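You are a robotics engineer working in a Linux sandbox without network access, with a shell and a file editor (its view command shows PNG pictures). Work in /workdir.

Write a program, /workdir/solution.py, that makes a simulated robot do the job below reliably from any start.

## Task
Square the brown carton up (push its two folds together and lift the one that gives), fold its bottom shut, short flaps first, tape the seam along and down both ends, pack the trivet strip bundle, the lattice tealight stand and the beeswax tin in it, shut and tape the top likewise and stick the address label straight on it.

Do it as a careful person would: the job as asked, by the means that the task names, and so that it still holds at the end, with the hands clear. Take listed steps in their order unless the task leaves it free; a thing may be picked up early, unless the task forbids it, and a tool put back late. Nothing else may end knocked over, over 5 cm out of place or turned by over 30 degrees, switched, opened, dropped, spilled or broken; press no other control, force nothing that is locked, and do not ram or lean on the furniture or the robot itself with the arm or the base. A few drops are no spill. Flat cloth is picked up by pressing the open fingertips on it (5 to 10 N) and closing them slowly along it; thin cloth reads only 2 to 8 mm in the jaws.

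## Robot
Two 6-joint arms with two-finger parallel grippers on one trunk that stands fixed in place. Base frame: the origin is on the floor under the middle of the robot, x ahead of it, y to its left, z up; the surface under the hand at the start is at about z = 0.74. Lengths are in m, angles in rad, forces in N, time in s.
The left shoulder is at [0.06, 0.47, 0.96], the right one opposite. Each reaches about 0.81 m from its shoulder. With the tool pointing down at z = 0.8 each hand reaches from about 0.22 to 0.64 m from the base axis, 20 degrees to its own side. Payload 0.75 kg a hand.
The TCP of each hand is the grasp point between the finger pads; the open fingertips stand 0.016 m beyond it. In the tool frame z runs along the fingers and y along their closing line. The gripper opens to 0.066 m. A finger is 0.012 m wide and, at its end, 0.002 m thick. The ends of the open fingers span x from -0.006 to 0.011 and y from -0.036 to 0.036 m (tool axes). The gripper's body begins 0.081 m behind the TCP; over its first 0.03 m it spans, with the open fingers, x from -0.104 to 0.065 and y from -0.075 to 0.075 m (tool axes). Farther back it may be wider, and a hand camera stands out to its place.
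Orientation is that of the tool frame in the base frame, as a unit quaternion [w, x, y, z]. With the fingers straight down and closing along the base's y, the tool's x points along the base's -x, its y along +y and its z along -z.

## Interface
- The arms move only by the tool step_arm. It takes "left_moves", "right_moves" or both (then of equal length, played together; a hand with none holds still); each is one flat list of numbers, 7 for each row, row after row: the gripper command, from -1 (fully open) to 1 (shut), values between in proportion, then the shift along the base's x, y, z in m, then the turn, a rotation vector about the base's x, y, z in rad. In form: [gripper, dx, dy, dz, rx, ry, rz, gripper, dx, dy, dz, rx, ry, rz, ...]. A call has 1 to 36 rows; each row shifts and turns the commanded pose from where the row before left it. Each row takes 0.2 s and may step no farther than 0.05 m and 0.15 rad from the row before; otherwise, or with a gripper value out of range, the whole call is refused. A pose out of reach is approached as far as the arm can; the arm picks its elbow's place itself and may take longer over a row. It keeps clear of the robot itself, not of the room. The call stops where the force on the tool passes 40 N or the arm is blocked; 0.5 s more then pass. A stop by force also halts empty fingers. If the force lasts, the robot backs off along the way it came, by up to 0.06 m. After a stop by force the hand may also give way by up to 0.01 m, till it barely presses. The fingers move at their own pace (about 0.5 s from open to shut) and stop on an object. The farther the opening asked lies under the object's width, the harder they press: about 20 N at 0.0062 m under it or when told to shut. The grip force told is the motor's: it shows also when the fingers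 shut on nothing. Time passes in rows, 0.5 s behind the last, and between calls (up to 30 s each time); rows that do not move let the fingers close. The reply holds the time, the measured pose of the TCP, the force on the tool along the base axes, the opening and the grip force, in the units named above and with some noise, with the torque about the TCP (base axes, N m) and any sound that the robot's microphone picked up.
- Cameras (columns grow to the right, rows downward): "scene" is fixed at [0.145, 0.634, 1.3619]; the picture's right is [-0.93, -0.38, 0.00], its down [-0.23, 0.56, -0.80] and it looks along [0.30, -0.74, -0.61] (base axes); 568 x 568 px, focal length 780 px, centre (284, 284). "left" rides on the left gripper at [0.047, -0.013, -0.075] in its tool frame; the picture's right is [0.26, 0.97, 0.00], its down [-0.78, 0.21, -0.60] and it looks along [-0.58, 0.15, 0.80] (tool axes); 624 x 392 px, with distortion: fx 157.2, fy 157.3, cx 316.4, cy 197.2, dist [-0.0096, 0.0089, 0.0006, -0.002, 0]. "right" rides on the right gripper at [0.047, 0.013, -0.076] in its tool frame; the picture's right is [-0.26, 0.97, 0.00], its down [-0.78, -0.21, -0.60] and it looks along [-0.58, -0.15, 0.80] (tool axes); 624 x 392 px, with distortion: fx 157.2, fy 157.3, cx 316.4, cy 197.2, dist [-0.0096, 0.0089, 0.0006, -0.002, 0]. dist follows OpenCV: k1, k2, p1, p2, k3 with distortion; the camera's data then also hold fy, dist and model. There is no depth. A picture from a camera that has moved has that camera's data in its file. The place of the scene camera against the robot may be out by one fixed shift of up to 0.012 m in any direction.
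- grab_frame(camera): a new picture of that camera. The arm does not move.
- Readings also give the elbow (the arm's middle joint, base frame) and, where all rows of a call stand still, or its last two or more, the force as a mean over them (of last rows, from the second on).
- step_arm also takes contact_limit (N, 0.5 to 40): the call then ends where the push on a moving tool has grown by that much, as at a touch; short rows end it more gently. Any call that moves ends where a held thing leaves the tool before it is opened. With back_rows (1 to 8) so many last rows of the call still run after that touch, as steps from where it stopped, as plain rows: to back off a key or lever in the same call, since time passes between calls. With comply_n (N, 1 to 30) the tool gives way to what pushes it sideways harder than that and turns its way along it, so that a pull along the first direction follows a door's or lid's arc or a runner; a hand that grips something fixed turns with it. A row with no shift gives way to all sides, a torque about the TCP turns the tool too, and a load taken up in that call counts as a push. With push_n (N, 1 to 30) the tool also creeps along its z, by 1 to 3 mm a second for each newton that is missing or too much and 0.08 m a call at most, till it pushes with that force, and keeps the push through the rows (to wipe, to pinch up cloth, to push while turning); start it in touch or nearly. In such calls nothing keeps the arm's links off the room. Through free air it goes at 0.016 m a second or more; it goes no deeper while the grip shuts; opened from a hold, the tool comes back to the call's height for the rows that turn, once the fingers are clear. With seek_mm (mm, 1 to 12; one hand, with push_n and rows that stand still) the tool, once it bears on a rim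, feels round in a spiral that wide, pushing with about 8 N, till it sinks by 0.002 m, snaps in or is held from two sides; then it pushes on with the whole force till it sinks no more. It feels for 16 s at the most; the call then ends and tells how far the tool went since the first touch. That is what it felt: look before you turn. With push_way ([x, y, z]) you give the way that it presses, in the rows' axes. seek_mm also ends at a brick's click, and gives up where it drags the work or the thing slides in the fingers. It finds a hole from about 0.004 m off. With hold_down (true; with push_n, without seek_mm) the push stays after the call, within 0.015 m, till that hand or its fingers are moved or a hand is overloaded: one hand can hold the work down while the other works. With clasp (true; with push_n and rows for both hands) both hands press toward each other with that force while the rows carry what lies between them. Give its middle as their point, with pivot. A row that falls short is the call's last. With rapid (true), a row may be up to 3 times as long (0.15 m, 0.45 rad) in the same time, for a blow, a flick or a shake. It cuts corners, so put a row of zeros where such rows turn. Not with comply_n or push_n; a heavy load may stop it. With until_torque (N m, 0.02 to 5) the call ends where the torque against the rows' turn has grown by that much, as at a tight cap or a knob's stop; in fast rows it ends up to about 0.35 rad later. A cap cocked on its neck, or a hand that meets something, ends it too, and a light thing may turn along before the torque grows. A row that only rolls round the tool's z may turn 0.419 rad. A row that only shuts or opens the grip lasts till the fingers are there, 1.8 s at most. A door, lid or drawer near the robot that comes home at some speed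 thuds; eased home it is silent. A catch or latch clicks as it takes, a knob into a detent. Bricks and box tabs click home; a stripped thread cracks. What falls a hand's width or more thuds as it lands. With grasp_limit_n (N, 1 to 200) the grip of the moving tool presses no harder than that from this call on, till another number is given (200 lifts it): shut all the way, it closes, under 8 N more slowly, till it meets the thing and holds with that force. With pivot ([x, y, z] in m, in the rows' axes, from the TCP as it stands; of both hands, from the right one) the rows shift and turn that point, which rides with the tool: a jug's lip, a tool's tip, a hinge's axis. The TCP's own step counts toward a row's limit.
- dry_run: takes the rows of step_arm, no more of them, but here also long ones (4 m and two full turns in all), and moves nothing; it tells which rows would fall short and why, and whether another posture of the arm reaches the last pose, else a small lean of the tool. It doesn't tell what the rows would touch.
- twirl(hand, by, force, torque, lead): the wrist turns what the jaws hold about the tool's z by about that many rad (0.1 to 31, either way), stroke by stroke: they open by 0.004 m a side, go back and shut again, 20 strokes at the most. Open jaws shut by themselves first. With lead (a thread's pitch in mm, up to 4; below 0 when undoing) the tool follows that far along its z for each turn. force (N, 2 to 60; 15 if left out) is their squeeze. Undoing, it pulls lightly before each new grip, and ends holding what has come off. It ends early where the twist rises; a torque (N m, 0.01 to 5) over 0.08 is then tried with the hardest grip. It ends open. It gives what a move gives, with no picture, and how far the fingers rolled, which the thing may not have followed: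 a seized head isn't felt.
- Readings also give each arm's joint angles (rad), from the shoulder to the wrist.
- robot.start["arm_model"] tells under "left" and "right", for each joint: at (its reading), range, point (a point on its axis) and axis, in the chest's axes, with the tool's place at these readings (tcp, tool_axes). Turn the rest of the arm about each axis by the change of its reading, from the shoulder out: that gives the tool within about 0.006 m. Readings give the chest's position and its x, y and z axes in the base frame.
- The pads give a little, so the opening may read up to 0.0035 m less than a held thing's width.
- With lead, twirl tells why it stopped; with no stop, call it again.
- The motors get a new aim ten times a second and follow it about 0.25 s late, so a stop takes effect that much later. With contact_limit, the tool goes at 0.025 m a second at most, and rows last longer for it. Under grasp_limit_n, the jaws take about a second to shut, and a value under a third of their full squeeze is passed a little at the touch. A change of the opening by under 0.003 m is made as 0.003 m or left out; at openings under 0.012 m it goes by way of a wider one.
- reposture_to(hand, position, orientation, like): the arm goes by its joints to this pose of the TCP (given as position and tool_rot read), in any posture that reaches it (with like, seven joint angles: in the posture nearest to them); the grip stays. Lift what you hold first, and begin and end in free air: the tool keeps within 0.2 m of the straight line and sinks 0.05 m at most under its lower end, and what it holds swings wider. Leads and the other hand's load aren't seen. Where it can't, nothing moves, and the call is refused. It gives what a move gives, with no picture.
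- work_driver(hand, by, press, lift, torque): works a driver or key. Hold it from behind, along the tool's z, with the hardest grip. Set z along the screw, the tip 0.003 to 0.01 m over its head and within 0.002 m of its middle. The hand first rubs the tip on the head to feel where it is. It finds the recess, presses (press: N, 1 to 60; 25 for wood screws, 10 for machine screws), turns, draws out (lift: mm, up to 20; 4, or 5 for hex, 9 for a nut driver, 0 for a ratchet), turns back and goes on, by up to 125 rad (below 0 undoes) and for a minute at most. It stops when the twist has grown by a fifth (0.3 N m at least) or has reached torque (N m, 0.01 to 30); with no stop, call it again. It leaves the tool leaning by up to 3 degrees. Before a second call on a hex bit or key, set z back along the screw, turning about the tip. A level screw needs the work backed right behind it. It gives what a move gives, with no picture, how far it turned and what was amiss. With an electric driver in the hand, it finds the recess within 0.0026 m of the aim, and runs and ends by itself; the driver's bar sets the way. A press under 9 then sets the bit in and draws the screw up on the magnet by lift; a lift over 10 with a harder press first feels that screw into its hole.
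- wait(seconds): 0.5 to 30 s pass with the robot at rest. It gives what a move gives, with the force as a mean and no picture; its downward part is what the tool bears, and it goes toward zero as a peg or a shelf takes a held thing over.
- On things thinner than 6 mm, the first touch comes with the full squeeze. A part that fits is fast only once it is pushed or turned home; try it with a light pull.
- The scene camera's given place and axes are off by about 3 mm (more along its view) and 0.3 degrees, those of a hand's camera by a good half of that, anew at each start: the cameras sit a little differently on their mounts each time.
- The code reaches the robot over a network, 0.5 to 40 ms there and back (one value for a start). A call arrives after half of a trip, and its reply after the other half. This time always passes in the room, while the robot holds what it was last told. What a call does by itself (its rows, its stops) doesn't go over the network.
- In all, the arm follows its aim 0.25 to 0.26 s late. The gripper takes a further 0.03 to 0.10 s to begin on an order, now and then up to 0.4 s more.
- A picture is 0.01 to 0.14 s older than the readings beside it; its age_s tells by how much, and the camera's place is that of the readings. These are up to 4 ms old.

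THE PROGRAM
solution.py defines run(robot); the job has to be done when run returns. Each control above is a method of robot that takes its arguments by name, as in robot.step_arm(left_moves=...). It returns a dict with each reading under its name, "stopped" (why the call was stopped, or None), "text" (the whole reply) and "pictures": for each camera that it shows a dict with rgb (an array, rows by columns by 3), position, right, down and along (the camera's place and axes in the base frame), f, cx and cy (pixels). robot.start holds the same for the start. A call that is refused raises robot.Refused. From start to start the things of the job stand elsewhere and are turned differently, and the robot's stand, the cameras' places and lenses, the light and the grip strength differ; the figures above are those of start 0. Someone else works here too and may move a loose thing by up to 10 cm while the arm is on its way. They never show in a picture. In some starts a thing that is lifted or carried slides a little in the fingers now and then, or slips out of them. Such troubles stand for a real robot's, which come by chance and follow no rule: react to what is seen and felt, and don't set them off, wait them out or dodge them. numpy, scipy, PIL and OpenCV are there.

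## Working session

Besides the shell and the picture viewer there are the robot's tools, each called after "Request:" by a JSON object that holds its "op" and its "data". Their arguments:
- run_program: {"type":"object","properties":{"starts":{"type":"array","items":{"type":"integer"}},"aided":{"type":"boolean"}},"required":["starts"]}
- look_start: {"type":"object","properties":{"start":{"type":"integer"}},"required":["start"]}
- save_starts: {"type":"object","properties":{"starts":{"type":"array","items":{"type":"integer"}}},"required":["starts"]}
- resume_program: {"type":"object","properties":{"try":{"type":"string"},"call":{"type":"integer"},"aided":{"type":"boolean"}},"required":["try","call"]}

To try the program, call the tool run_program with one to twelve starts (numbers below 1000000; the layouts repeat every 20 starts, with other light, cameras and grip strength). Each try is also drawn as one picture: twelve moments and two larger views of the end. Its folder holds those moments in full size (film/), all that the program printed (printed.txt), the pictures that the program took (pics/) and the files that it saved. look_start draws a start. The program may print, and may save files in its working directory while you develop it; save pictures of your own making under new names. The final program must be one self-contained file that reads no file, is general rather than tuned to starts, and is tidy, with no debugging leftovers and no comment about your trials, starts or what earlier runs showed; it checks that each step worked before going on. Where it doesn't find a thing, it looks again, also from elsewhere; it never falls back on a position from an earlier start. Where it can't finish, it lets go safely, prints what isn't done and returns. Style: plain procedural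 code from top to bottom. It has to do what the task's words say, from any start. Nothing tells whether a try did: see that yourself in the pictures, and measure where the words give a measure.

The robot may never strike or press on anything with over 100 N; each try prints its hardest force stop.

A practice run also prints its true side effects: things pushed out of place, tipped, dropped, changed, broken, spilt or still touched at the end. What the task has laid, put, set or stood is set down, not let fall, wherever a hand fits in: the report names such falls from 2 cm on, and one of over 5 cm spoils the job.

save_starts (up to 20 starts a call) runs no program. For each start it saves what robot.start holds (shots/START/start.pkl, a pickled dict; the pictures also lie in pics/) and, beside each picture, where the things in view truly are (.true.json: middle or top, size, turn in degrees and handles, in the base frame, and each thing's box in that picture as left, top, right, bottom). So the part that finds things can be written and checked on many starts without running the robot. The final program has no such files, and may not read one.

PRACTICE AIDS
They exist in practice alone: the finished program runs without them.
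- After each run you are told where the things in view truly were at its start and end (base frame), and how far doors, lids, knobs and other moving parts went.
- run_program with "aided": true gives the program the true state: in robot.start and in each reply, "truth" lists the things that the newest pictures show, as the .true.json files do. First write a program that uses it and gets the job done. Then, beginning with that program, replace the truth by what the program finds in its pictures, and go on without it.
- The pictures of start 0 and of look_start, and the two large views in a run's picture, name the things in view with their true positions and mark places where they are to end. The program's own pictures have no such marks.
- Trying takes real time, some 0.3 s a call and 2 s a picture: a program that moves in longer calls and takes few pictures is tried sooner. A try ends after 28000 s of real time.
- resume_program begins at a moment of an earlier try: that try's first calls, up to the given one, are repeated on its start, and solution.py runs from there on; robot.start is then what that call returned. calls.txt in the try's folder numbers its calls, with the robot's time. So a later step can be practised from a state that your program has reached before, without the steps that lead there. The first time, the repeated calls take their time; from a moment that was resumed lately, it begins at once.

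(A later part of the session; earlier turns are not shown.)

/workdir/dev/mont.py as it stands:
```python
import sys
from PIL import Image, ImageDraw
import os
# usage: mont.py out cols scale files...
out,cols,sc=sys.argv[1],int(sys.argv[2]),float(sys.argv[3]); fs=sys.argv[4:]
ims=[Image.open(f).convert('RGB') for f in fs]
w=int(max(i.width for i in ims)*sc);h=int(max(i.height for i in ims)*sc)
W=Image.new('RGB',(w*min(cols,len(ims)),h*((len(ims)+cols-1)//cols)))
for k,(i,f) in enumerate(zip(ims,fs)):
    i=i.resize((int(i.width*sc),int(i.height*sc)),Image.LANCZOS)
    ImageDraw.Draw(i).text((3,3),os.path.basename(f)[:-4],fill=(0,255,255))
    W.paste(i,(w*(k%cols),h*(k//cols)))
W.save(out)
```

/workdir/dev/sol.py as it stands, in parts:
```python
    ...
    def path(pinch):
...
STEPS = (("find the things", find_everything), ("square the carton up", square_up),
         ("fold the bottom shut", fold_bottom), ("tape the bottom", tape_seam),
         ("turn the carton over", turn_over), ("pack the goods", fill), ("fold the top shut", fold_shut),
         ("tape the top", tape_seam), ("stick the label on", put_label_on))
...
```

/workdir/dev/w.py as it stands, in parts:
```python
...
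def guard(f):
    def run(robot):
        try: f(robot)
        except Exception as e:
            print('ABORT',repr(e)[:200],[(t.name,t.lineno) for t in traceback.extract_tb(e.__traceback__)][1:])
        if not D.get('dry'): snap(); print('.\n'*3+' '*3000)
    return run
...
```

Request:
{"op": "run_program", "data": {"starts": [78,79,80,81,82,83]}}

```text
start 78: the program ran to its end; ended at 1813 s after 870 calls; force stops 0; side effects: none; picture: runs/130_start78/film.png
truly, at the start (base frame, m): brown carton middle [0.404, -0.187, 0.742], turned -112.0 degrees; trivet strip bundle middle [0.372, 0.121, 0.749], turned -79.0 degrees; brown carton inside top [0.363, -0.171, 0.813], turned -112.0 degrees; lattice tealight stand middle [0.555, 0.007, 0.76], turned -168.0 degrees; beeswax tin middle [0.438, -0.01, 0.75], turned 153.0 degrees; address label middle [0.606, 0.141, 0.815], turned -63.0 degrees; brown carton back wall middle [0.353, -0.317, 0.751], turned to 178.0 degrees (shut 90.0, open 0.0); brown carton back top flap middle [0.433, -0.349, 0.751], turned to 0.0 degrees (shut 90.0, open 0.0); brown carton front top flap middle [0.485, -0.219, 0.742], turned to 0.0 degrees (shut 90.0, open 0.0); brown carton left wall middle [0.417, -0.154, 0.748], turned to 2.0 degrees (shut 90.0, open 0.0); brown carton left top flap middle [0.494, -0.185, 0.748], turned to 0.0 degrees (shut 90.0, open 0.0); brown carton right wall middle [0.34, -0.35, 0.744], turned to 2.0 degrees (shut 90.0, open 0.0); brown carton right top flap middle [0.417, -0.38, 0.744], turned to -0.0 degrees (shut 90.0, open 0.0); brown carton back bottom flap middle [0.273, -0.285, 0.751], turned to 0.0 degrees (shut 90.0, open 0.0); brown carton front bottom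 flap middle [0.324, -0.155, 0.742], turned to 0.0 degrees (shut 90.0, open 0.0); brown carton left bottom flap middle [0.341, -0.124, 0.748], turned to 0.0 degrees (shut 90.0, open 0.0)
truly, at the end (base frame, m): brown carton middle [0.403, -0.175, 0.792], turned -89.0 degrees; address label middle [0.358, -0.176, 0.845], turned 180.0 degrees; brown carton right top flap middle [0.332, -0.248, 0.839], turned to 90.0 degrees (shut 90.0, open 0.0); brown carton right wall middle [0.332, -0.283, 0.792], turned to 89.3 degrees (shut 90.0, open 0.0); red tape gun middle [0.543, -0.571, 0.769], turned 12.0 degrees; brown carton front top flap middle [0.367, -0.175, 0.843], turned to 90.3 degrees (shut 90.0, open 0.0); brown carton back top flap middle [0.295, -0.178, 0.843], turned to 90.3 degrees (shut 90.0, open 0.0); brown carton back wall middle [0.259, -0.178, 0.792], turned to 90.7 degrees (shut 90.0, open 0.0); leaflet middle [0.743, -0.249, 0.873], turned -86.0 degrees
truly, parts that move: brown carton back wall turns from 90 (shut) to 0 (open) degrees: 178 at the start, 45 to 178 on the way, 90.7 at the end; brown carton back top flap turns from 90 (shut) to 0 (open) degrees: 0 at the start, -89.1 to 90.4 on the way, 90.3 at the end; brown carton front top flap turns from 90 (shut) to 0 (open) degrees: 0 at the start, -100.1 to 90.4 on the way, 90.3 at the end; brown carton left wall turns from 90 (shut) to 0 (open) degrees: 2 at the start, 2 to 135 on the way, 89.3 at the end; brown carton left top flap turns from 90 (shut) to 0 (open) degrees: 0 at the start, 0 to 139.8 on the way, 90 at the end; brown carton right wall turns from 90 (shut) to 0 (open) degrees: 2 at the start, 2 to 135 on the way, 89.3 at the end; brown carton right top flap turns from 90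 (shut) to 0 (open) degrees: -0 at the start, -0 to 135.9 on the way, 90 at the end; brown carton back bottom flap turns from 90 (shut) to 0 (open) degrees: 0 at the start, -1.5 to 90.3 on the way, 90 at the end
Trying again, as a move was cut short (stopped in row 11 (right hand): the held thing left the tool; the commanded pose is now the measured one).

start 79: the program ran to its end; ended at 1467 s after 730 calls; force stops 0; side effects: none; picture: runs/130_start79/film.png
truly, at the start (base frame, m): brown carton middle [0.397, -0.23, 0.742], turned -79.0 degrees; trivet strip bundle middle [0.425, 0.086, 0.749], turned 82.0 degrees; brown carton inside top [0.354, -0.239, 0.813], turned -79.0 degrees; lattice tealight stand middle [0.6, -0.041, 0.76], turned 46.0 degrees; beeswax tin middle [0.251, 0.027, 0.75], turned -19.0 degrees; address label middle [0.554, 0.083, 0.815], turned -80.0 degrees; brown carton left wall middle [0.391, -0.196, 0.748], turned to 2.0 degrees (shut 90.0, open 0.0); brown carton left bottom flap middle [0.31, -0.212, 0.748], turned to 0.0 degrees (shut 90.0, open 0.0); brown carton front bottom flap middle [0.313, -0.247, 0.742], turned to 0.0 degrees (shut 90.0, open 0.0); brown carton left top flap middle [0.471, -0.18, 0.748], turned to 0.0 degrees (shut 90.0, open 0.0); brown carton front top flap middle [0.482, -0.214, 0.742], turned to 0.0 degrees (shut 90.0, open 0.0); label feeder middle [0.579, 0.088, 0.777], turned -80.0 degrees; brown carton back wall middle [0.425, -0.368, 0.751], turned to 178.0 degrees (shut 90.0, open 0.0); brown carton back bottom flap middle [0.34, -0.384, 0.751], turned to 0.0 degrees (shut 90.0, open 0.0); brown carton back top flap middle [0.509, -0.351, 0.751], turned to 0.0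 degrees (shut 90.0, open 0.0); brown carton right wall middle [0.431, -0.402, 0.744], turned to 2.0 degrees (shut 90.0, open 0.0)
truly, at the end (base frame, m): brown carton middle [0.4, -0.172, 0.792], turned -91.0 degrees; trivet strip bundle middle [0.282, 0.033, 0.749], turned -89.0 degrees; brown carton inside top [0.328, -0.17, 0.748], turned -91.0 degrees; lattice tealight stand middle [0.289, -0.216, 0.767], turned -92.0 degrees; beeswax tin middle [0.293, -0.129, 0.757], turned -18.0 degrees; address label middle [0.554, 0.083, 0.815], turned -80.0 degrees; brown carton right top flap middle [0.326, -0.279, 0.875], turned to -0.0 degrees (shut 90.0, open 0.0); brown carton right wall middle [0.326, -0.279, 0.792], turned to 88.7 degrees (shut 90.0, open 0.0); brown carton front top flap middle [0.43, -0.172, 0.861], turned to -59.9 degrees (shut 90.0, open 0.0); brown carton back top flap middle [0.227, -0.171, 0.864], turned to -54.1 degrees (shut 90.0, open 0.0); brown carton right bottom flap middle [0.326, -0.243, 0.746], turned to 89.8 degrees (shut 90.0, open 0.0); brown carton back wall middle [0.256, -0.172, 0.792], turned to 91.3 degrees (shut 90.0, open 0.0); brown carton left top flap middle [0.33, -0.065, 0.875], turned to 0.0 degrees (shut 90.0, open 0.0); brown carton front bottom flap middle [0.364, -0.171, 0.742], turned to 90.2 degrees (shut 90.0, open 0.0); brown carton back bottom flap middle [0.292, -0.173, 0.742], turned to 90.2 degrees (shut 90.0, open 0.0); red tape gun middle [0.44, -0.593, 0.769], turned 9.0 degrees
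truly, parts that move: brown carton left wall turns from 90 (shut) to 0 (open) degrees: 2 at the start, 2 to 135 on the way, 88.7 at the end; brown carton left bottom flap turns from 90 (shut) to 0 (open) degrees: 0 at the start, 0 to 139.8 on the way, 89.8 at the end; brown carton front bottom flap turns from 90 (shut) to 0 (open) degrees: 0 at the start, -1.4 to 90.4 on the way, 90.2 at the end; brown carton left top flap turns from 90 (shut) to 0 (open) degrees: 0 at the start, 0 to 0 on the way, 0 at the end; brown carton front top flap turns from 90 (shut) to 0 (open) degrees: 0 at the start, -101 to 2.1 on the way, -59.9 at the end; brown carton back wall turns from 90 (shut) to 0 (open) degrees: 178 at the start, 45 to 178 on the way, 91.3 at the end; brown carton back bottom flap turns from 90 (shut) to 0 (open) degrees: 0 at the start, -0.8 to 90.3 on the way, 90.2 at the end; brown carton back top flap turns from 90 (shut) to 0 (open) degrees: 0 at the start, -91.8 to 2.5 on the way, -54.1 at the end
Trying again, as the trivet cannot be brought into the carton.
Trying again, as the trivet cannot be brought into the carton.
Trying again, as the trivet cannot be brought into the carton.
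Trying again, as the trivet cannot be brought into the carton.
Stopped, as the trivet cannot be brought into the carton. Not done: pack the goods, fold the top shut, tape the top, stick the label on.

start 80: the program ran to its end; ended at 1475 s after 737 calls; force stops 0; side effects: none; picture: runs/130_start80/film.png
truly, at the start (base frame, m): brown carton middle [0.432, -0.167, 0.742], turned -102.0 degrees; trivet strip bundle middle [0.407, 0.17, 0.749], turned 53.0 degrees; brown carton inside top [0.389, -0.158, 0.813], turned -102.0 degrees; lattice tealight stand middle [0.354, 0.036, 0.76], turned -85.0 degrees; beeswax tin middle [0.269, 0.103, 0.75], turned -73.0 degrees; address label middle [0.556, 0.117, 0.815], turned -61.0 degrees; brown carton left bottom flap middle [0.359, -0.116, 0.748], turned to 0.0 degrees (shut 90.0, open 0.0); brown carton front bottom flap middle [0.348, -0.149, 0.742], turned to 0.0 degrees (shut 90.0, open 0.0); label feeder middle [0.579, 0.129, 0.777], turned -61.0 degrees; brown carton back bottom flap middle [0.319, -0.286, 0.751], turned to 0.0 degrees (shut 90.0, open 0.0); brown carton left wall middle [0.439, -0.132, 0.748], turned to 2.0 degrees (shut 90.0, open 0.0); brown carton back wall middle [0.404, -0.304, 0.751], turned to 178.0 degrees (shut 90.0, open 0.0); brown carton left top flap middle [0.52, -0.149, 0.748], turned to 0.0 degrees (shut 90.0, open 0.0); brown carton front top flap middle [0.517, -0.184, 0.742], turned to 0.0 degrees (shut 90.0, open 0.0); brown carton back top flap middle [0.488, -0.321, 0.751], turned to 0.0 degrees (shut 90.0, open 0.0); leaflet middle [0.658, -0.192, 0.873], turned -97.0 degrees
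truly, at the end (base frame, m): brown carton middle [0.398, -0.172, 0.792], turned -88.0 degrees; address label middle [0.353, -0.176, 0.845], turned -179.0 degrees; red tape gun middle [0.453, -0.543, 0.769], turned 7.0 degrees; brown carton right top flap middle [0.328, -0.246, 0.839], turned to 90.0 degrees (shut 90.0, open 0.0); brown carton right wall middle [0.33, -0.282, 0.792], turned to 89.2 degrees (shut 90.0, open 0.0); brown carton front top flap middle [0.362, -0.173, 0.843], turned to 90.3 degrees (shut 90.0, open 0.0); brown carton back top flap middle [0.29, -0.177, 0.843], turned to 90.3 degrees (shut 90.0, open 0.0); brown carton back wall middle [0.254, -0.179, 0.792], turned to 90.8 degrees (shut 90.0, open 0.0); brown carton left top flap middle [0.324, -0.104, 0.839], turned to 90.0 degrees (shut 90.0, open 0.0); leaflet middle [0.658, -0.192, 0.873], turned -97.0 degrees
truly, parts that move: brown carton left bottom flap turns from 90 (shut) to 0 (open) degrees: 0 at the start, 0 to 139.7 on the way, 89.7 at the end; brown carton front bottom flap turns from 90 (shut) to 0 (open) degrees: 0 at the start, -1.5 to 90.4 on the way, 90 at the end; brown carton back bottom flap turns from 90 (shut) to 0 (open) degrees: 0 at the start, -1.5 to 90.4 on the way, 90 at the end; brown carton left wall turns from 90 (shut) to 0 (open) degrees: 2 at the start, 2 to 135 on the way, 89.2 at the end; brown carton back wall turns from 90 (shut) to 0 (open) degrees: 178 at the start, 45 to 178 on the way, 90.8 at the end; brown carton left top flap turns from 90 (shut) to 0 (open) degrees: 0 at the start, 0 to 139.8 on the way, 90 at the end; brown carton front top flap turns from 90 (shut) to 0 (open) degrees: 0 at the start, -98.9 to 90.4 on the way, 90.3 at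 the end; brown carton back top flap turns from 90 (shut) to 0 (open) degrees: 0 at the start, -90.7 to 90.4 on the way, 90.3 at the end

start 81: the program ran to its end; ended at 2164 s after 1048 calls; force stops 1, the hardest at 54 N; side effects: none; picture: runs/130_start81/film.png
truly, at the start (base frame, m): brown carton middle [0.283, -0.157, 0.742], turned -102.0 degrees; trivet strip bundle middle [0.407, 0.162, 0.749], turned 38.0 degrees; brown carton inside top [0.24, -0.148, 0.813], turned -102.0 degrees; lattice tealight stand middle [0.403, 0.044, 0.76], turned 45.0 degrees; beeswax tin middle [0.232, 0.049, 0.75], turned -67.0 degrees; address label middle [0.539, 0.097, 0.815], turned -96.0 degrees; leaflet middle [0.57, -0.262, 0.873], turned -91.0 degrees; brown carton back top flap middle [0.337, -0.313, 0.751], turned to 0.0 degrees (shut 90.0, open 0.0); brown carton front top flap middle [0.367, -0.176, 0.742], turned to 0.0 degrees (shut 90.0, open 0.0); brown carton left top flap middle [0.371, -0.141, 0.748], turned to 0.0 degrees (shut 90.0, open 0.0); brown carton right top flap middle [0.326, -0.346, 0.744], turned to -0.0 degrees (shut 90.0, open 0.0); brown carton back wall middle [0.253, -0.294, 0.751], turned to 178.0 degrees (shut 90.0, open 0.0); brown carton left wall middle [0.291, -0.123, 0.748], turned to 2.0 degrees (shut 90.0, open 0.0); brown carton right wall middle [0.245, -0.328, 0.744], turned to 2.0 degrees (shut 90.0, open 0.0); brown carton back bottom flap middle [0.169, -0.275, 0.751], turned to 0.0 degrees (shut 90.0, open 0.0); brown carton front bottom flap middle [0.199, -0.139, 0.742], turned to 0.0 degrees (shut 90.0, open 0.0)
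truly, at the end (base frame, m): brown carton middle [0.403, -0.174, 0.792], turned -89.0 degrees; address label middle [0.357, -0.175, 0.845], turned -178.0 degrees; red tape gun middle [0.408, -0.579, 0.769], turned 2.0 degrees; brown carton right top flap middle [0.333, -0.247, 0.839], turned to 90.0 degrees (shut 90.0, open 0.0); brown carton right wall middle [0.333, -0.282, 0.792], turned to 89.8 degrees (shut 90.0, open 0.0); leaflet middle [0.589, -0.261, 0.873], turned -86.0 degrees; brown carton front top flap middle [0.367, -0.174, 0.843], turned to 90.3 degrees (shut 90.0, open 0.0); brown carton back top flap middle [0.295, -0.176, 0.843], turned to 90.3 degrees (shut 90.0, open 0.0); brown carton back wall middle [0.259, -0.177, 0.792], turned to 90.2 degrees (shut 90.0, open 0.0); brown carton left top flap middle [0.329, -0.104, 0.839], turned to 90.0 degrees (shut 90.0, open 0.0)
truly, parts that move: brown carton back top flap turns from 90 (shut) to 0 (open) degrees: 0 at the start, -91.8 to 90.5 on the way, 90.3 at the end; brown carton front top flap turns from 90 (shut) to 0 (open) degrees: 0 at the start, -100.8 to 90.5 on the way, 90.3 at the end; brown carton left top flap turns from 90 (shut) to 0 (open) degrees: 0 at the start, 0 to 140.6 on the way, 90 at the end; brown carton right top flap turns from 90 (shut) to 0 (open) degrees: -0 at the start, -0 to 135.9 on the way, 90 at the end; brown carton back wall turns from 90 (shut) to 0 (open) degrees: 178 at the start, 45 to 178 on the way, 90.2 at the end; brown carton left wall turns from 90 (shut) to 0 (open) degrees: 2 at the start, 2 to 135 on the way, 89.8 at the end; brown carton right wall turns from 90 (shut) to 0 (open) degrees: 2 at the start, 2 to 135 on the way, 89.8 at the end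; brown carton back bottom flap turns from 90 (shut) to 0 (open) degrees: 0 at the start, -0.9 to 90.3 on the way, 90 at the end
Trying again, as a move was cut short (stopped in row 7 (right hand): the held thing left the tool; the commanded pose is now the measured one).
Trying again, as a move was cut short (stopped in row 1 (right hand): the force on the tool passed its limit at 54 N (the readings are from after the stop); the commanded pose is now the measured one).
Trying again, as a move was cut short (stopped in row 6 (right hand): the held thing left the tool; the commanded pose is now the measured one).
Trying again, as a move was cut short (stopped in row 6 (right hand): the held thing left the tool; the commanded pose is now the measured one).
Trying again, as a move was cut short (stopped in row 6 (right hand): the held thing left the tool; the commanded pose is now the measured one).

start 82: the program ran to its end; ended at 1609 s after 798 calls; force stops 0; side effects: none; picture: runs/130_start82/film.png
truly, at the start (base frame, m): brown carton middle [0.371, -0.112, 0.742], turned -94.0 degrees; trivet strip bundle middle [0.488, 0.189, 0.749], turned 120.0 degrees; brown carton inside top [0.326, -0.11, 0.813], turned -94.0 degrees; lattice tealight stand middle [0.52, 0.034, 0.76], turned -112.0 degrees; beeswax tin middle [0.327, 0.083, 0.75], turned 36.0 degrees; address label middle [0.62, 0.187, 0.815], turned -103.0 degrees; brown carton left bottom flap middle [0.291, -0.072, 0.748], turned to 0.0 degrees (shut 90.0, open 0.0); brown carton left wall middle [0.373, -0.077, 0.748], turned to 2.0 degrees (shut 90.0, open 0.0); brown carton front bottom flap middle [0.285, -0.107, 0.742], turned to 0.0 degrees (shut 90.0, open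 0.0); brown carton back wall middle [0.362, -0.252, 0.751], turned to 178.0 degrees (shut 90.0, open 0.0); brown carton back bottom flap middle [0.276, -0.247, 0.751], turned to 0.0 degrees (shut 90.0, open 0.0); brown carton left top flap middle [0.455, -0.083, 0.748], turned to 0.0 degrees (shut 90.0, open 0.0); brown carton front top flap middle [0.457, -0.118, 0.742], turned to 0.0 degrees (shut 90.0, open 0.0); brown carton right bottom flap middle [0.278, -0.282, 0.744], turned to -0.0 degrees (shut 90.0, open 0.0); brown carton right wall middle [0.36, -0.287, 0.744], turned to 2.0 degrees (shut 90.0, open 0.0); brown carton back top flap middle [0.448, -0.257, 0.751], turned to 0.0 degrees (shut 90.0, open 0.0)
truly, at the end (base frame, m): brown carton middle [0.392, -0.171, 0.792], turned -86.0 degrees; address label middle [0.345, -0.172, 0.845], turned -176.0 degrees; red tape gun middle [0.452, -0.528, 0.769], turned 25.0 degrees; brown carton right top flap middle [0.325, -0.247, 0.839], turned to 90.0 degrees (shut 90.0, open 0.0); brown carton right wall middle [0.328, -0.282, 0.792], turned to 89.7 degrees (shut 90.0, open 0.0); brown carton front top flap middle [0.357, -0.173, 0.843], turned to 90.3 degrees (shut 90.0, open 0.0); brown carton back top flap middle [0.285, -0.179, 0.843], turned to 90.3 degrees (shut 90.0, open 0.0); brown carton back wall middle [0.249, -0.181, 0.792], turned to 90.3 degrees (shut 90.0, open 0.0)
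truly, parts that move: brown carton left bottom flap turns from 90 (shut) to 0 (open) degrees: 0 at the start, 0 to 139.7 on the way, 89.7 at the end; brown carton left wall turns from 90 (shut) to 0 (open) degrees: 2 at the start, 2 to 135 on the way, 89.7 at the end; brown carton front bottom flap turns from 90 (shut) to 0 (open) degrees: 0 at the start, 0 to 90.5 on the way, 90 at the end; brown carton back wall turns from 90 (shut) to 0 (open) degrees: 178 at the start, 45 to 178 on the way, 90.3 at the end; brown carton back bottom flap turns from 90 (shut) to 0 (open) degrees: 0 at the start, 0 to 90.5 on the way, 90 at the end; brown carton left top flap turns from 90 (shut) to 0 (open) degrees: 0 at the start, 0 to 139.8 on the way, 90 at the end; brown carton front top flap turns from 90 (shut) to 0 (open) degrees: 0 at the start, -102.4 to 90.4 on the way, 90.3 at the end; brown carton right bottom flap turns from 90 (shut) to 0 (open) degrees: -0 at the start, -0 to 140 on the way, 89.7 at the end

start 83: the program ran to its end; ended at 1552 s after 770 calls; force stops 0; side effects: none; picture: runs/130_start83/film.png
truly, at the start (base frame, m): brown carton middle [0.406, -0.147, 0.742], turned -97.0 degrees; trivet strip bundle middle [0.382, 0.079, 0.749], turned 86.0 degrees; brown carton inside top [0.362, -0.141, 0.813], turned -97.0 degrees; lattice tealight stand middle [0.506, 0.057, 0.76], turned -37.0 degrees; beeswax tin middle [0.25, 0.019, 0.75], turned 80.0 degrees; address label middle [0.592, 0.118, 0.815], turned -91.0 degrees; brown carton back wall middle [0.389, -0.285, 0.751], turned to 178.0 degrees (shut 90.0, open 0.0); brown carton back bottom flap middle [0.304, -0.275, 0.751], turned to 0.0 degrees (shut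 90.0, open 0.0); brown carton right bottom flap middle [0.303, -0.31, 0.744], turned to -0.0 degrees (shut 90.0, open 0.0); brown carton right wall middle [0.385, -0.321, 0.744], turned to 2.0 degrees (shut 90.0, open 0.0); brown carton front bottom flap middle [0.321, -0.136, 0.742], turned to 0.0 degrees (shut 90.0, open 0.0); brown carton left bottom flap middle [0.329, -0.102, 0.748], turned to 0.0 degrees (shut 90.0, open 0.0); brown carton left wall middle [0.411, -0.112, 0.748], turned to 2.0 degrees (shut 90.0, open 0.0); brown carton back top flap middle [0.475, -0.296, 0.751], turned to 0.0 degrees (shut 90.0, open 0.0); brown carton right top flap middle [0.467, -0.33, 0.744], turned to -0.0 degrees (shut 90.0, open 0.0); brown carton front top flap middle [0.492, -0.157, 0.742], turned to 0.0 degrees (shut 90.0, open 0.0)
truly, at the end (base frame, m): brown carton middle [0.395, -0.166, 0.792], turned -87.0 degrees; address label middle [0.349, -0.168, 0.845], turned -177.0 degrees; brown carton right top flap middle [0.327, -0.242, 0.839], turned to 90.0 degrees (shut 90.0, open 0.0); red tape gun middle [0.519, -0.556, 0.769], turned 3.0 degrees; brown carton right wall middle [0.329, -0.277, 0.792], turned to 89.8 degrees (shut 90.0, open 0.0); brown carton front top flap middle [0.359, -0.168, 0.843], turned to 90.3 degrees (shut 90.0, open 0.0); brown carton back top flap middle [0.287, -0.173, 0.843], turned to 90.3 degrees (shut 90.0, open 0.0); brown carton back wall middle [0.251, -0.175, 0.792], turned to 90.2 degrees (shut 90.0, open 0.0)
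truly, parts that move: brown carton back wall turns from 90 (shut) to 0 (open) degrees: 178 at the start, 45 to 178 on the way, 90.2 at the end; brown carton back bottom flap turns from 90 (shut) to 0 (open) degrees: 0 at the start, 0 to 90.4 on the way, 90 at the end; brown carton right bottom flap turns from 90 (shut) to 0 (open) degrees: -0 at the start, -0 to 140.5 on the way, 89.7 at the end; brown carton right wall turns from 90 (shut) to 0 (open) degrees: 2 at the start, 2 to 135 on the way, 89.8 at the end; brown carton front bottom flap turns from 90 (shut) to 0 (open) degrees: 0 at the start, -0.8 to 90.4 on the way, 90 at the end; brown carton left bottom flap turns from 90 (shut) to 0 (open) degrees: 0 at the start, 0 to 140.4 on the way, 89.7 at the end; brown carton left wall turns from 90 (shut) to 0 (open) degrees: 2 at the start, 2 to 135 on the way, 89.8 at the end; brown carton back top flap turns from 90 (shut) to 0 (open) degrees: 0 at the start, -91 to 90.4 on the way, 90.3 at the end
Trying again, as a move was cut short (stopped in row 11 (right hand): the held thing left the tool; the commanded pose is now the measured one).
```

```bash
cd /workdir; cat dev/ends.py | head -20; python3 dev/ends.py 130 78 80 81 82 83
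```

```text
"""montage of a run's starts: bottom tape (scene or hand picture) and the last pictures"""
import sys,glob,cv2,numpy as np
run=int(sys.argv[1]); rows=[]
for s in sys.argv[2:]:
    d=f'/workdir/runs/{run:03d}_start{s}'; f=cv2.imread(d+'/film.png'); last=sorted(glob.glob(d+'/film/*.png'))[-1]
    a=cv2.resize(cv2.imread(last),(330,330),interpolation=cv2.INTER_AREA)
    P=sorted(glob.glob(d+'/pics/*_[lr]*.png'),key=lambda p:int(p.split('/')[-1].split('_')[0]))
    b=[cv2.resize(cv2.imread(p),(525,330),interpolation=cv2.INTER_AREA) for p in P[-2:]]
    r=np.hstack([a]+b); cv2.putText(r,s,(5,20),0,0.7,(0,255,255),2); rows.append(r)
cv2.imwrite('/tmp/m.png',np.vstack(rows))
```

View /tmp/m.png

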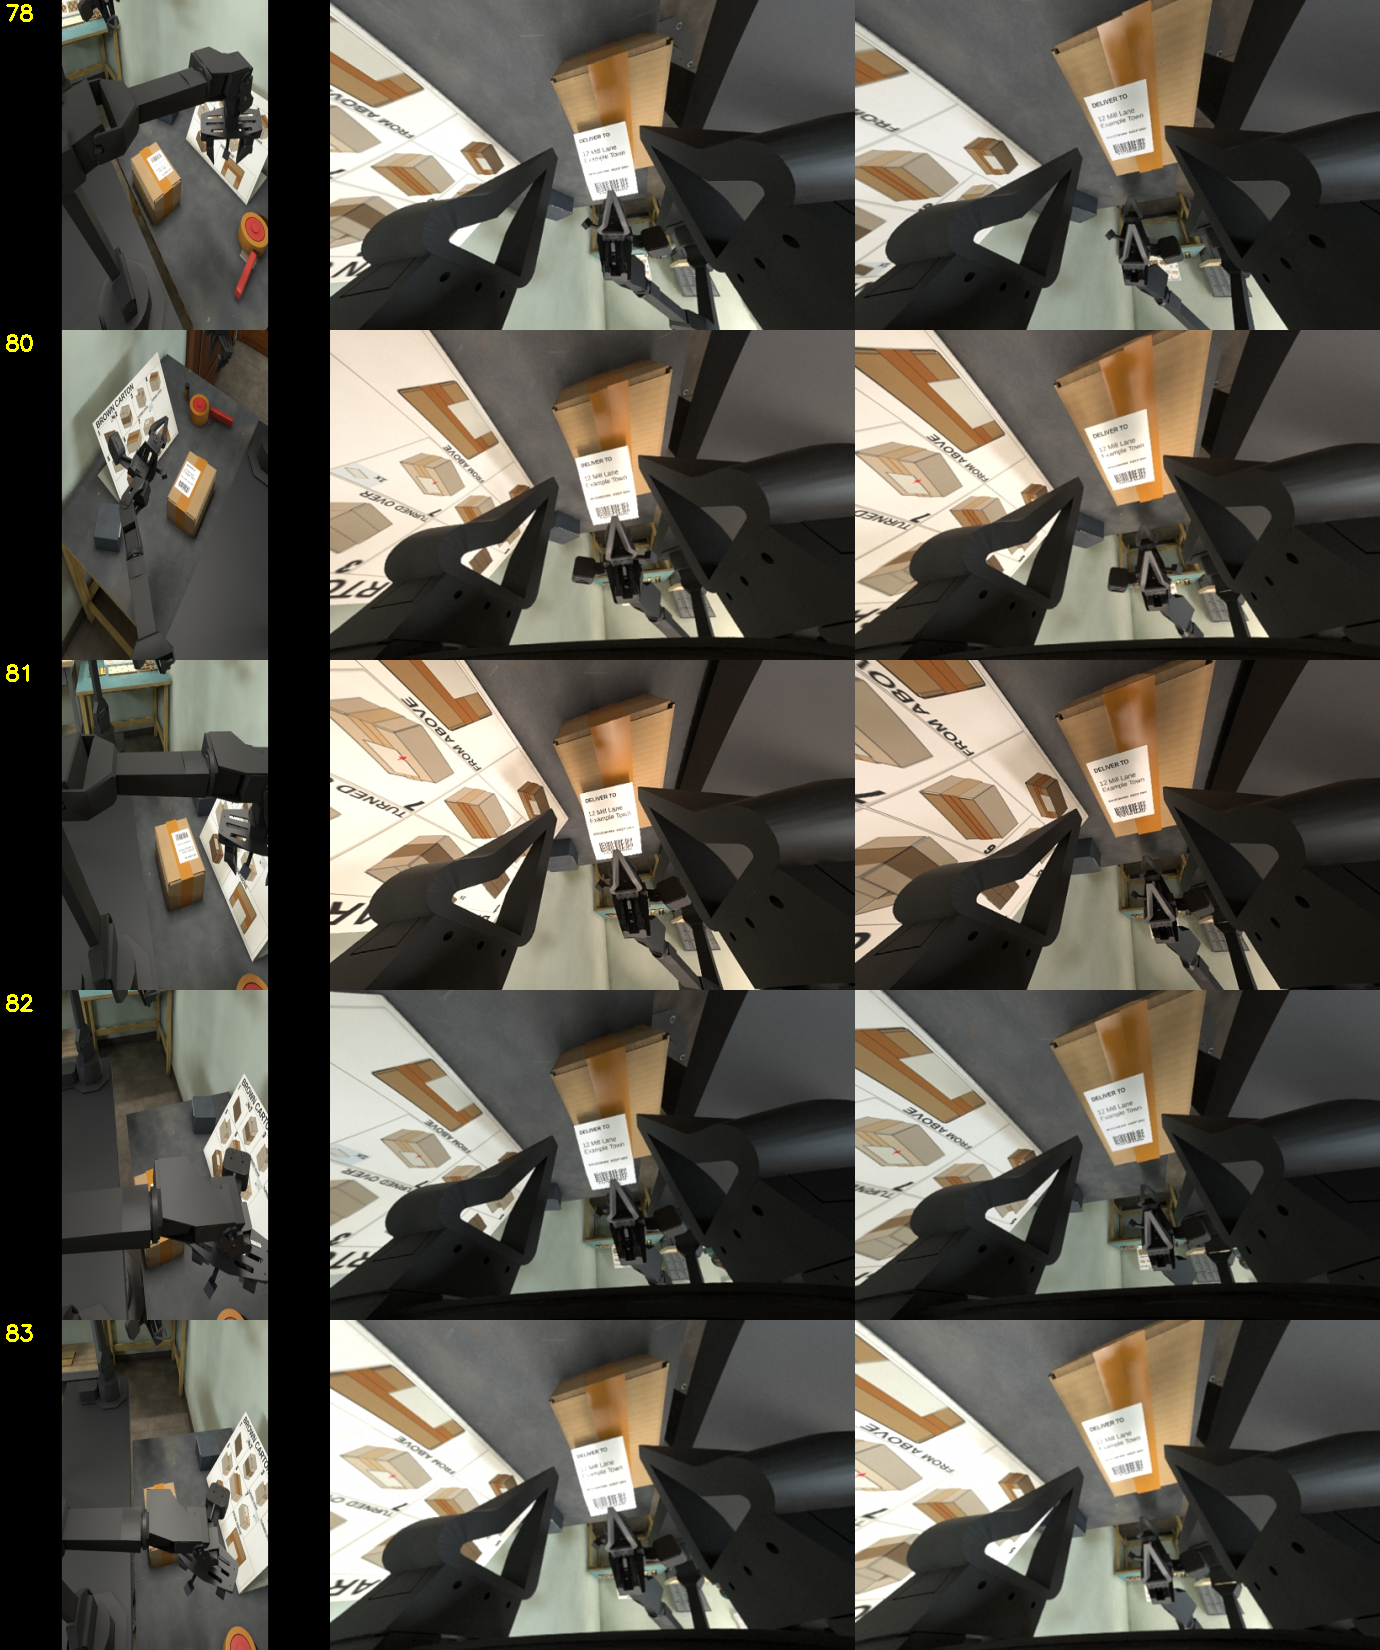

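View /workdir/runs/130_start79/film.png

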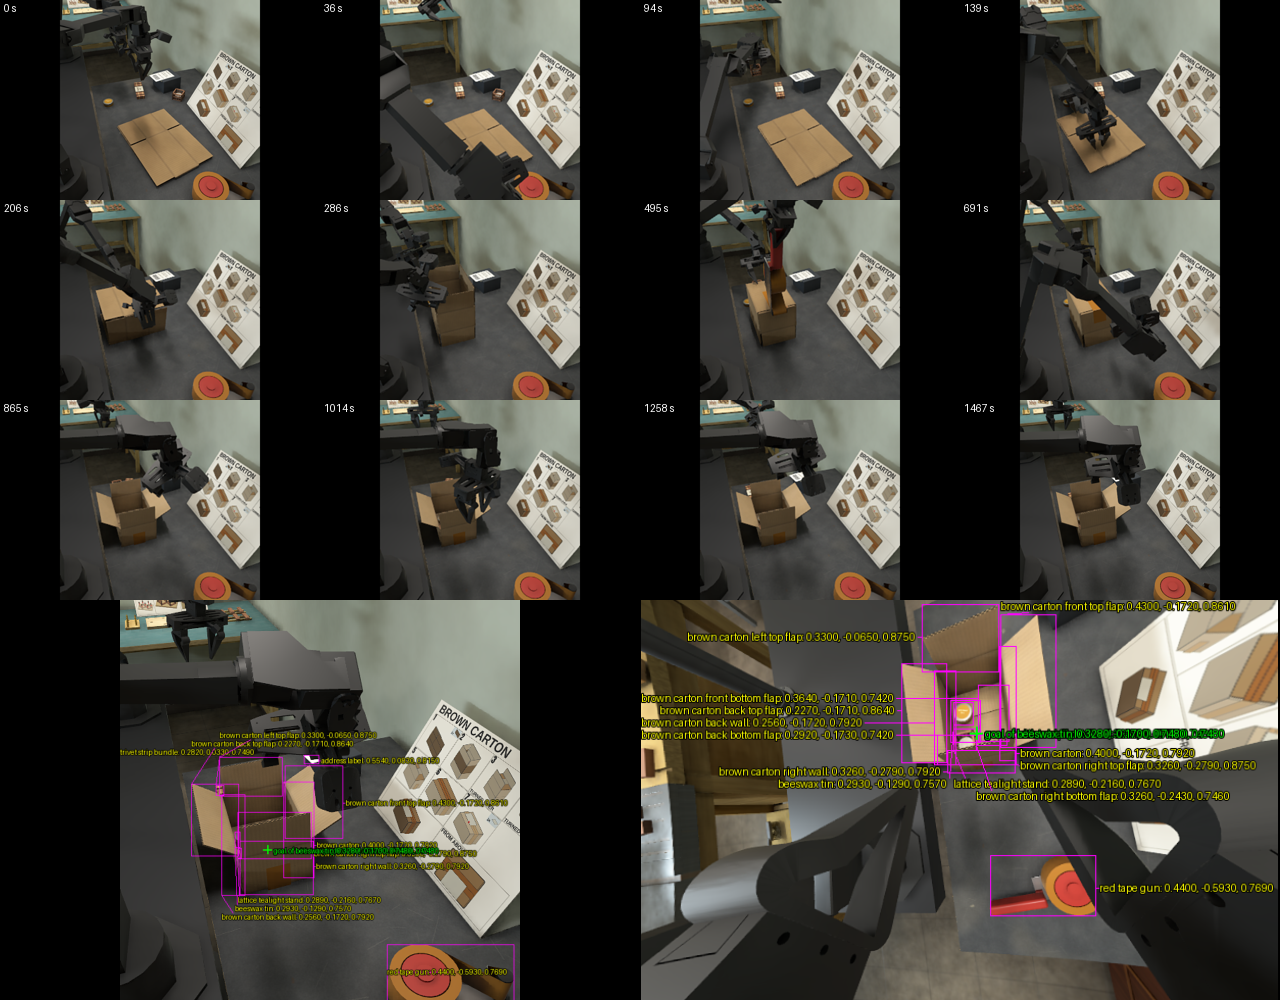

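```bash
cd /workdir; cp solution.py /tmp/v130.py; cat > solution.py <<'E'
import sys; sys.path.insert(0,'/workdir/dev')
from w import *
sol.STEPS=sol.STEPS[:6]
_i=sol.insist
sol.insist=lambda step,*a,**k:_i(step,*a,**{**k,'tries':1} if step.__name__=='pack' else k)
run=guard(sol.run)
E
awk '$4=="grab_frame"{printf "%s:%d ", $1,$2}' runs/130_start79/calls.txt | tail -c 700
```

```text
4 209:457 214:461 216:467 222:478 224:479 227:485 238:503 242:507 247:512 252:520 260:542 261:542 270:555 271:555 274:567 275:567 284:581 285:581 289:594 294:599 296:604 302:615 304:617 307:622 318:641 322:644 327:649 332:657 345:691 346:691 359:711 360:711 364:725 365:725 377:743 378:743 384:765 385:765 409:820 410:820 416:843 425:868 428:878 431:886 437:904 443:914 456:940 473:974 480:988 495:1017 512:1048 520:1062 523:1070 526:1076 530:1089 551:1122 552:1122 557:1141 565:1154 568:1162 571:1168 575:1179 596:1213 597:1213 602:1230 610:1244 613:1252 616:1258 620:1270 640:1298 641:1298 646:1315 654:1329 657:1337 660:1343 664:1354 685:1383 686:1383 691:1400 702:1416 705:1424 708:1430 712:1442 
```

Request:
{"op": "run_program", "data": {"starts": [79], "aided": true}}

```text
start 79: the program ran to its end; ended at 1058 s after 527 calls; force stops 0; side effects: none; picture: runs/131_start79/film.png
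truly, at the start (base frame, m): brown carton middle [0.397, -0.23, 0.742], turned -79.0 degrees; trivet strip bundle middle [0.425, 0.086, 0.749], turned 82.0 degrees; brown carton inside top [0.354, -0.239, 0.813], turned -79.0 degrees; lattice tealight stand middle [0.6, -0.041, 0.76], turned 46.0 degrees; beeswax tin middle [0.251, 0.027, 0.75], turned -19.0 degrees; address label middle [0.554, 0.083, 0.815], turned -80.0 degrees; brown carton left wall middle [0.391, -0.196, 0.748], turned to 2.0 degrees (shut 90.0, open 0.0); brown carton left bottom flap middle [0.31, -0.212, 0.748], turned to 0.0 degrees (shut 90.0, open 0.0); brown carton front bottom flap middle [0.313, -0.247, 0.742], turned to 0.0 degrees (shut 90.0, open 0.0); brown carton left top flap middle [0.471, -0.18, 0.748], turned to 0.0 degrees (shut 90.0, open 0.0); brown carton front top flap middle [0.482, -0.214, 0.742], turned to 0.0 degrees (shut 90.0, open 0.0); label feeder middle [0.579, 0.088, 0.777], turned -80.0 degrees; brown carton back wall middle [0.425, -0.368, 0.751], turned to 178.0 degrees (shut 90.0, open 0.0); brown carton back bottom flap middle [0.34, -0.384, 0.751], turned to 0.0 degrees (shut 90.0, open 0.0); brown carton back top flap middle [0.509, -0.351, 0.751], turned to 0.0 degrees (shut 90.0, open 0.0); brown carton right wall middle [0.431, -0.402, 0.744], turned to 2.0 degrees (shut 90.0, open 0.0)
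truly, at the end (base frame, m): brown carton middle [0.392, -0.186, 0.792], turned -100.0 degrees; trivet strip bundle middle [0.345, -0.201, 0.757], turned -100.0 degrees; brown carton inside top [0.321, -0.174, 0.748], turned -100.0 degrees; lattice tealight stand middle [0.277, -0.21, 0.767], turned -7.0 degrees; beeswax tin middle [0.295, -0.125, 0.757], turned -29.0 degrees; address label middle [0.554, 0.083, 0.815], turned -80.0 degrees; brown carton right top flap middle [0.303, -0.279, 0.875], turned to -0.0 degrees (shut 90.0, open 0.0); brown carton front top flap middle [0.396, -0.187, 0.878], turned to -7.3 degrees (shut 90.0, open 0.0); brown carton right wall middle [0.303, -0.279, 0.792], turned to 89.8 degrees (shut 90.0, open 0.0); brown carton left top flap middle [0.339, -0.069, 0.875], turned to 0.0 degrees (shut 90.0, open 0.0); brown carton back top flap middle [0.248, -0.162, 0.879], turned to -3.9 degrees (shut 90.0, open 0.0); red tape gun middle [0.436, -0.586, 0.769], turned 9.0 degrees; label feeder middle [0.579, 0.088, 0.777], turned -80.0 degrees; brown carton right bottom flap middle [0.309, -0.244, 0.746], turned to 89.8 degrees (shut 90.0, open 0.0); brown carton left wall middle [0.339, -0.069, 0.792], turned to 89.8 degrees (shut 90.0, open 0.0); brown carton back wall middle [0.25, -0.162, 0.792], turned to 90.2 degrees (shut 90.0, open 0.0)
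truly, parts that move: brown carton left wall turns from 90 (shut) to 0 (open) degrees: 2 at the start, 2 to 135 on the way, 89.8 at the end; brown carton left bottom flap turns from 90 (shut) to 0 (open) degrees: 0 at the start, 0 to 139.8 on the way, 89.8 at the end; brown carton front bottom flap turns from 90 (shut) to 0 (open) degrees: 0 at the start, -0.9 to 90.4 on the way, 90.1 at the end; brown carton left top flap turns from 90 (shut) to 0 (open) degrees: 0 at the start, 0 to 0 on the way, 0 at the end; brown carton front top flap turns from 90 (shut) to 0 (open) degrees: 0 at the start, -101.7 to 12.7 on the way, -7.3 at the end; brown carton back wall turns from 90 (shut) to 0 (open) degrees: 178 at the start, 45 to 178 on the way, 90.2 at the end; brown carton back bottom flap turns from 90 (shut) to 0 (open) degrees: 0 at the start, -0.2 to 90.3 on the way, 90.1 at the end; brown carton back top flap turns from 90 (shut) to 0 (open) degrees: 0 at the start, -91.5 to 14.3 on the way, -3.9 at the end
```

```bash
cd /workdir; grep -v "^\.$" runs/131_start79/printed.txt | grep -v "lever" | cut -c1-170 | tail -24
```

```text
   felt {'left': np.float64(0.0008239283293266474), 'right': np.float64(0.0019738069457246165)}
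   held [('left', array([ 1., -2., -1.])), ('right', array([-1., -1., -0.]))]
roll_over n=381 (0.321 -0.173 0.793) yaw -89 c 90 f -0 -3 1 -2 90 90 90 90 | err -1 -2 1 a 0.9 c 0
MARK roll_over call 381 t 753.0
MARK turn_carton call 381 t 753.0
approach n=388 (0.324 -0.173 0.793) yaw -90 c 90 f 1 0 1 0 90 91 90 90 | err 2 -2 0 a 0.3 c 0
splay n=411 (0.323 -0.172 0.792) yaw -89 c 90 f -60 -0 -54 1 90 92 90 91 | err 2 -2 -1 a 0.2 c 0
MARK splay call 411 t 828.5
MARK carry:trivet -> False call 412 t 834.5
   put left trivet from [0.425 0.087 0.764] to [0.362 0.033 0.764] ok
MARK carry:trivet -> True call 429 t 872.5
   put right trivet from [0.357 0.035 0.764] to [ 0.346 -0.194  0.779] ok
MARK carry:trivet -> True call 447 t 907.9
   put right tin from [0.247 0.025 0.763] to [ 0.286 -0.137  0.781] ok
MARK carry:tin -> True call 465 t 946.1
MARK carry:stand -> False call 465 t 946.1
   put left stand from [0.329 0.165 0.779] to [0.32  0.036 0.779] ok
MARK carry:stand -> True call 479 t 971.7
   put right stand from [0.319 0.033 0.779] to [ 0.287 -0.205  0.798] ok
MARK carry:stand -> True call 497 t 1013.3
approach n=501 (0.325 -0.173 0.791) yaw -90 c 90 f -60 0 -54 1 90 92 90 92 | err 2 -3 -1 a 0.7 c -0
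unsplay n=519 (0.318 -0.174 0.791) yaw -100 c 90 f -7 0 -4 1 90 92 90 92 | err 2 -2 -1 a 0.3 c -0
MARK unsplay call 519 t 1045.0
                                                                                                                                                                          
```

```bash
cd /workdir/runs/130_start79/pics; F=$(ls | grep png | awk -F_ '$1>=452 && $1<=590' | head -12); echo $F; python3 /workdir/dev/mont.py /tmp/m.png 4 0.6 $F; awk '$1>=410 && $1<=440' ../calls.txt | awk '{printf "%s:%s:%s ", $1,$2,substr($4,1,4)}'
```

```text
456_left.png 457_right.png 463_left.png 473_left.png 476_left.png 479_left.png 485_right.png 492_right.png 505_left.png 523_right.png 530_right.png 546_left.png
410:820.7:grab 411:826.1:step 412:831.3:step 413:839.0:step 414:841.9:step 415:843.1:step 416:843.1:grab 417:844.3:step 418:845.8:step 419:851.9:step 420:852.8:step 421:854.8:step 422:857.7:step 423:865.4:step 424:868.0:step 425:868.0:grab 426:870.7:step 427:878.5:step 428:878.5:grab 429:881.3:step 430:886.4:step 431:886.4:grab 432:887.8:step 433:893.4:step 434:901.2:step 435:902.7:step 436:904.0:step 437:904.0:grab 438:905.0:step 439:906.5:step 440:909.1:step 
```

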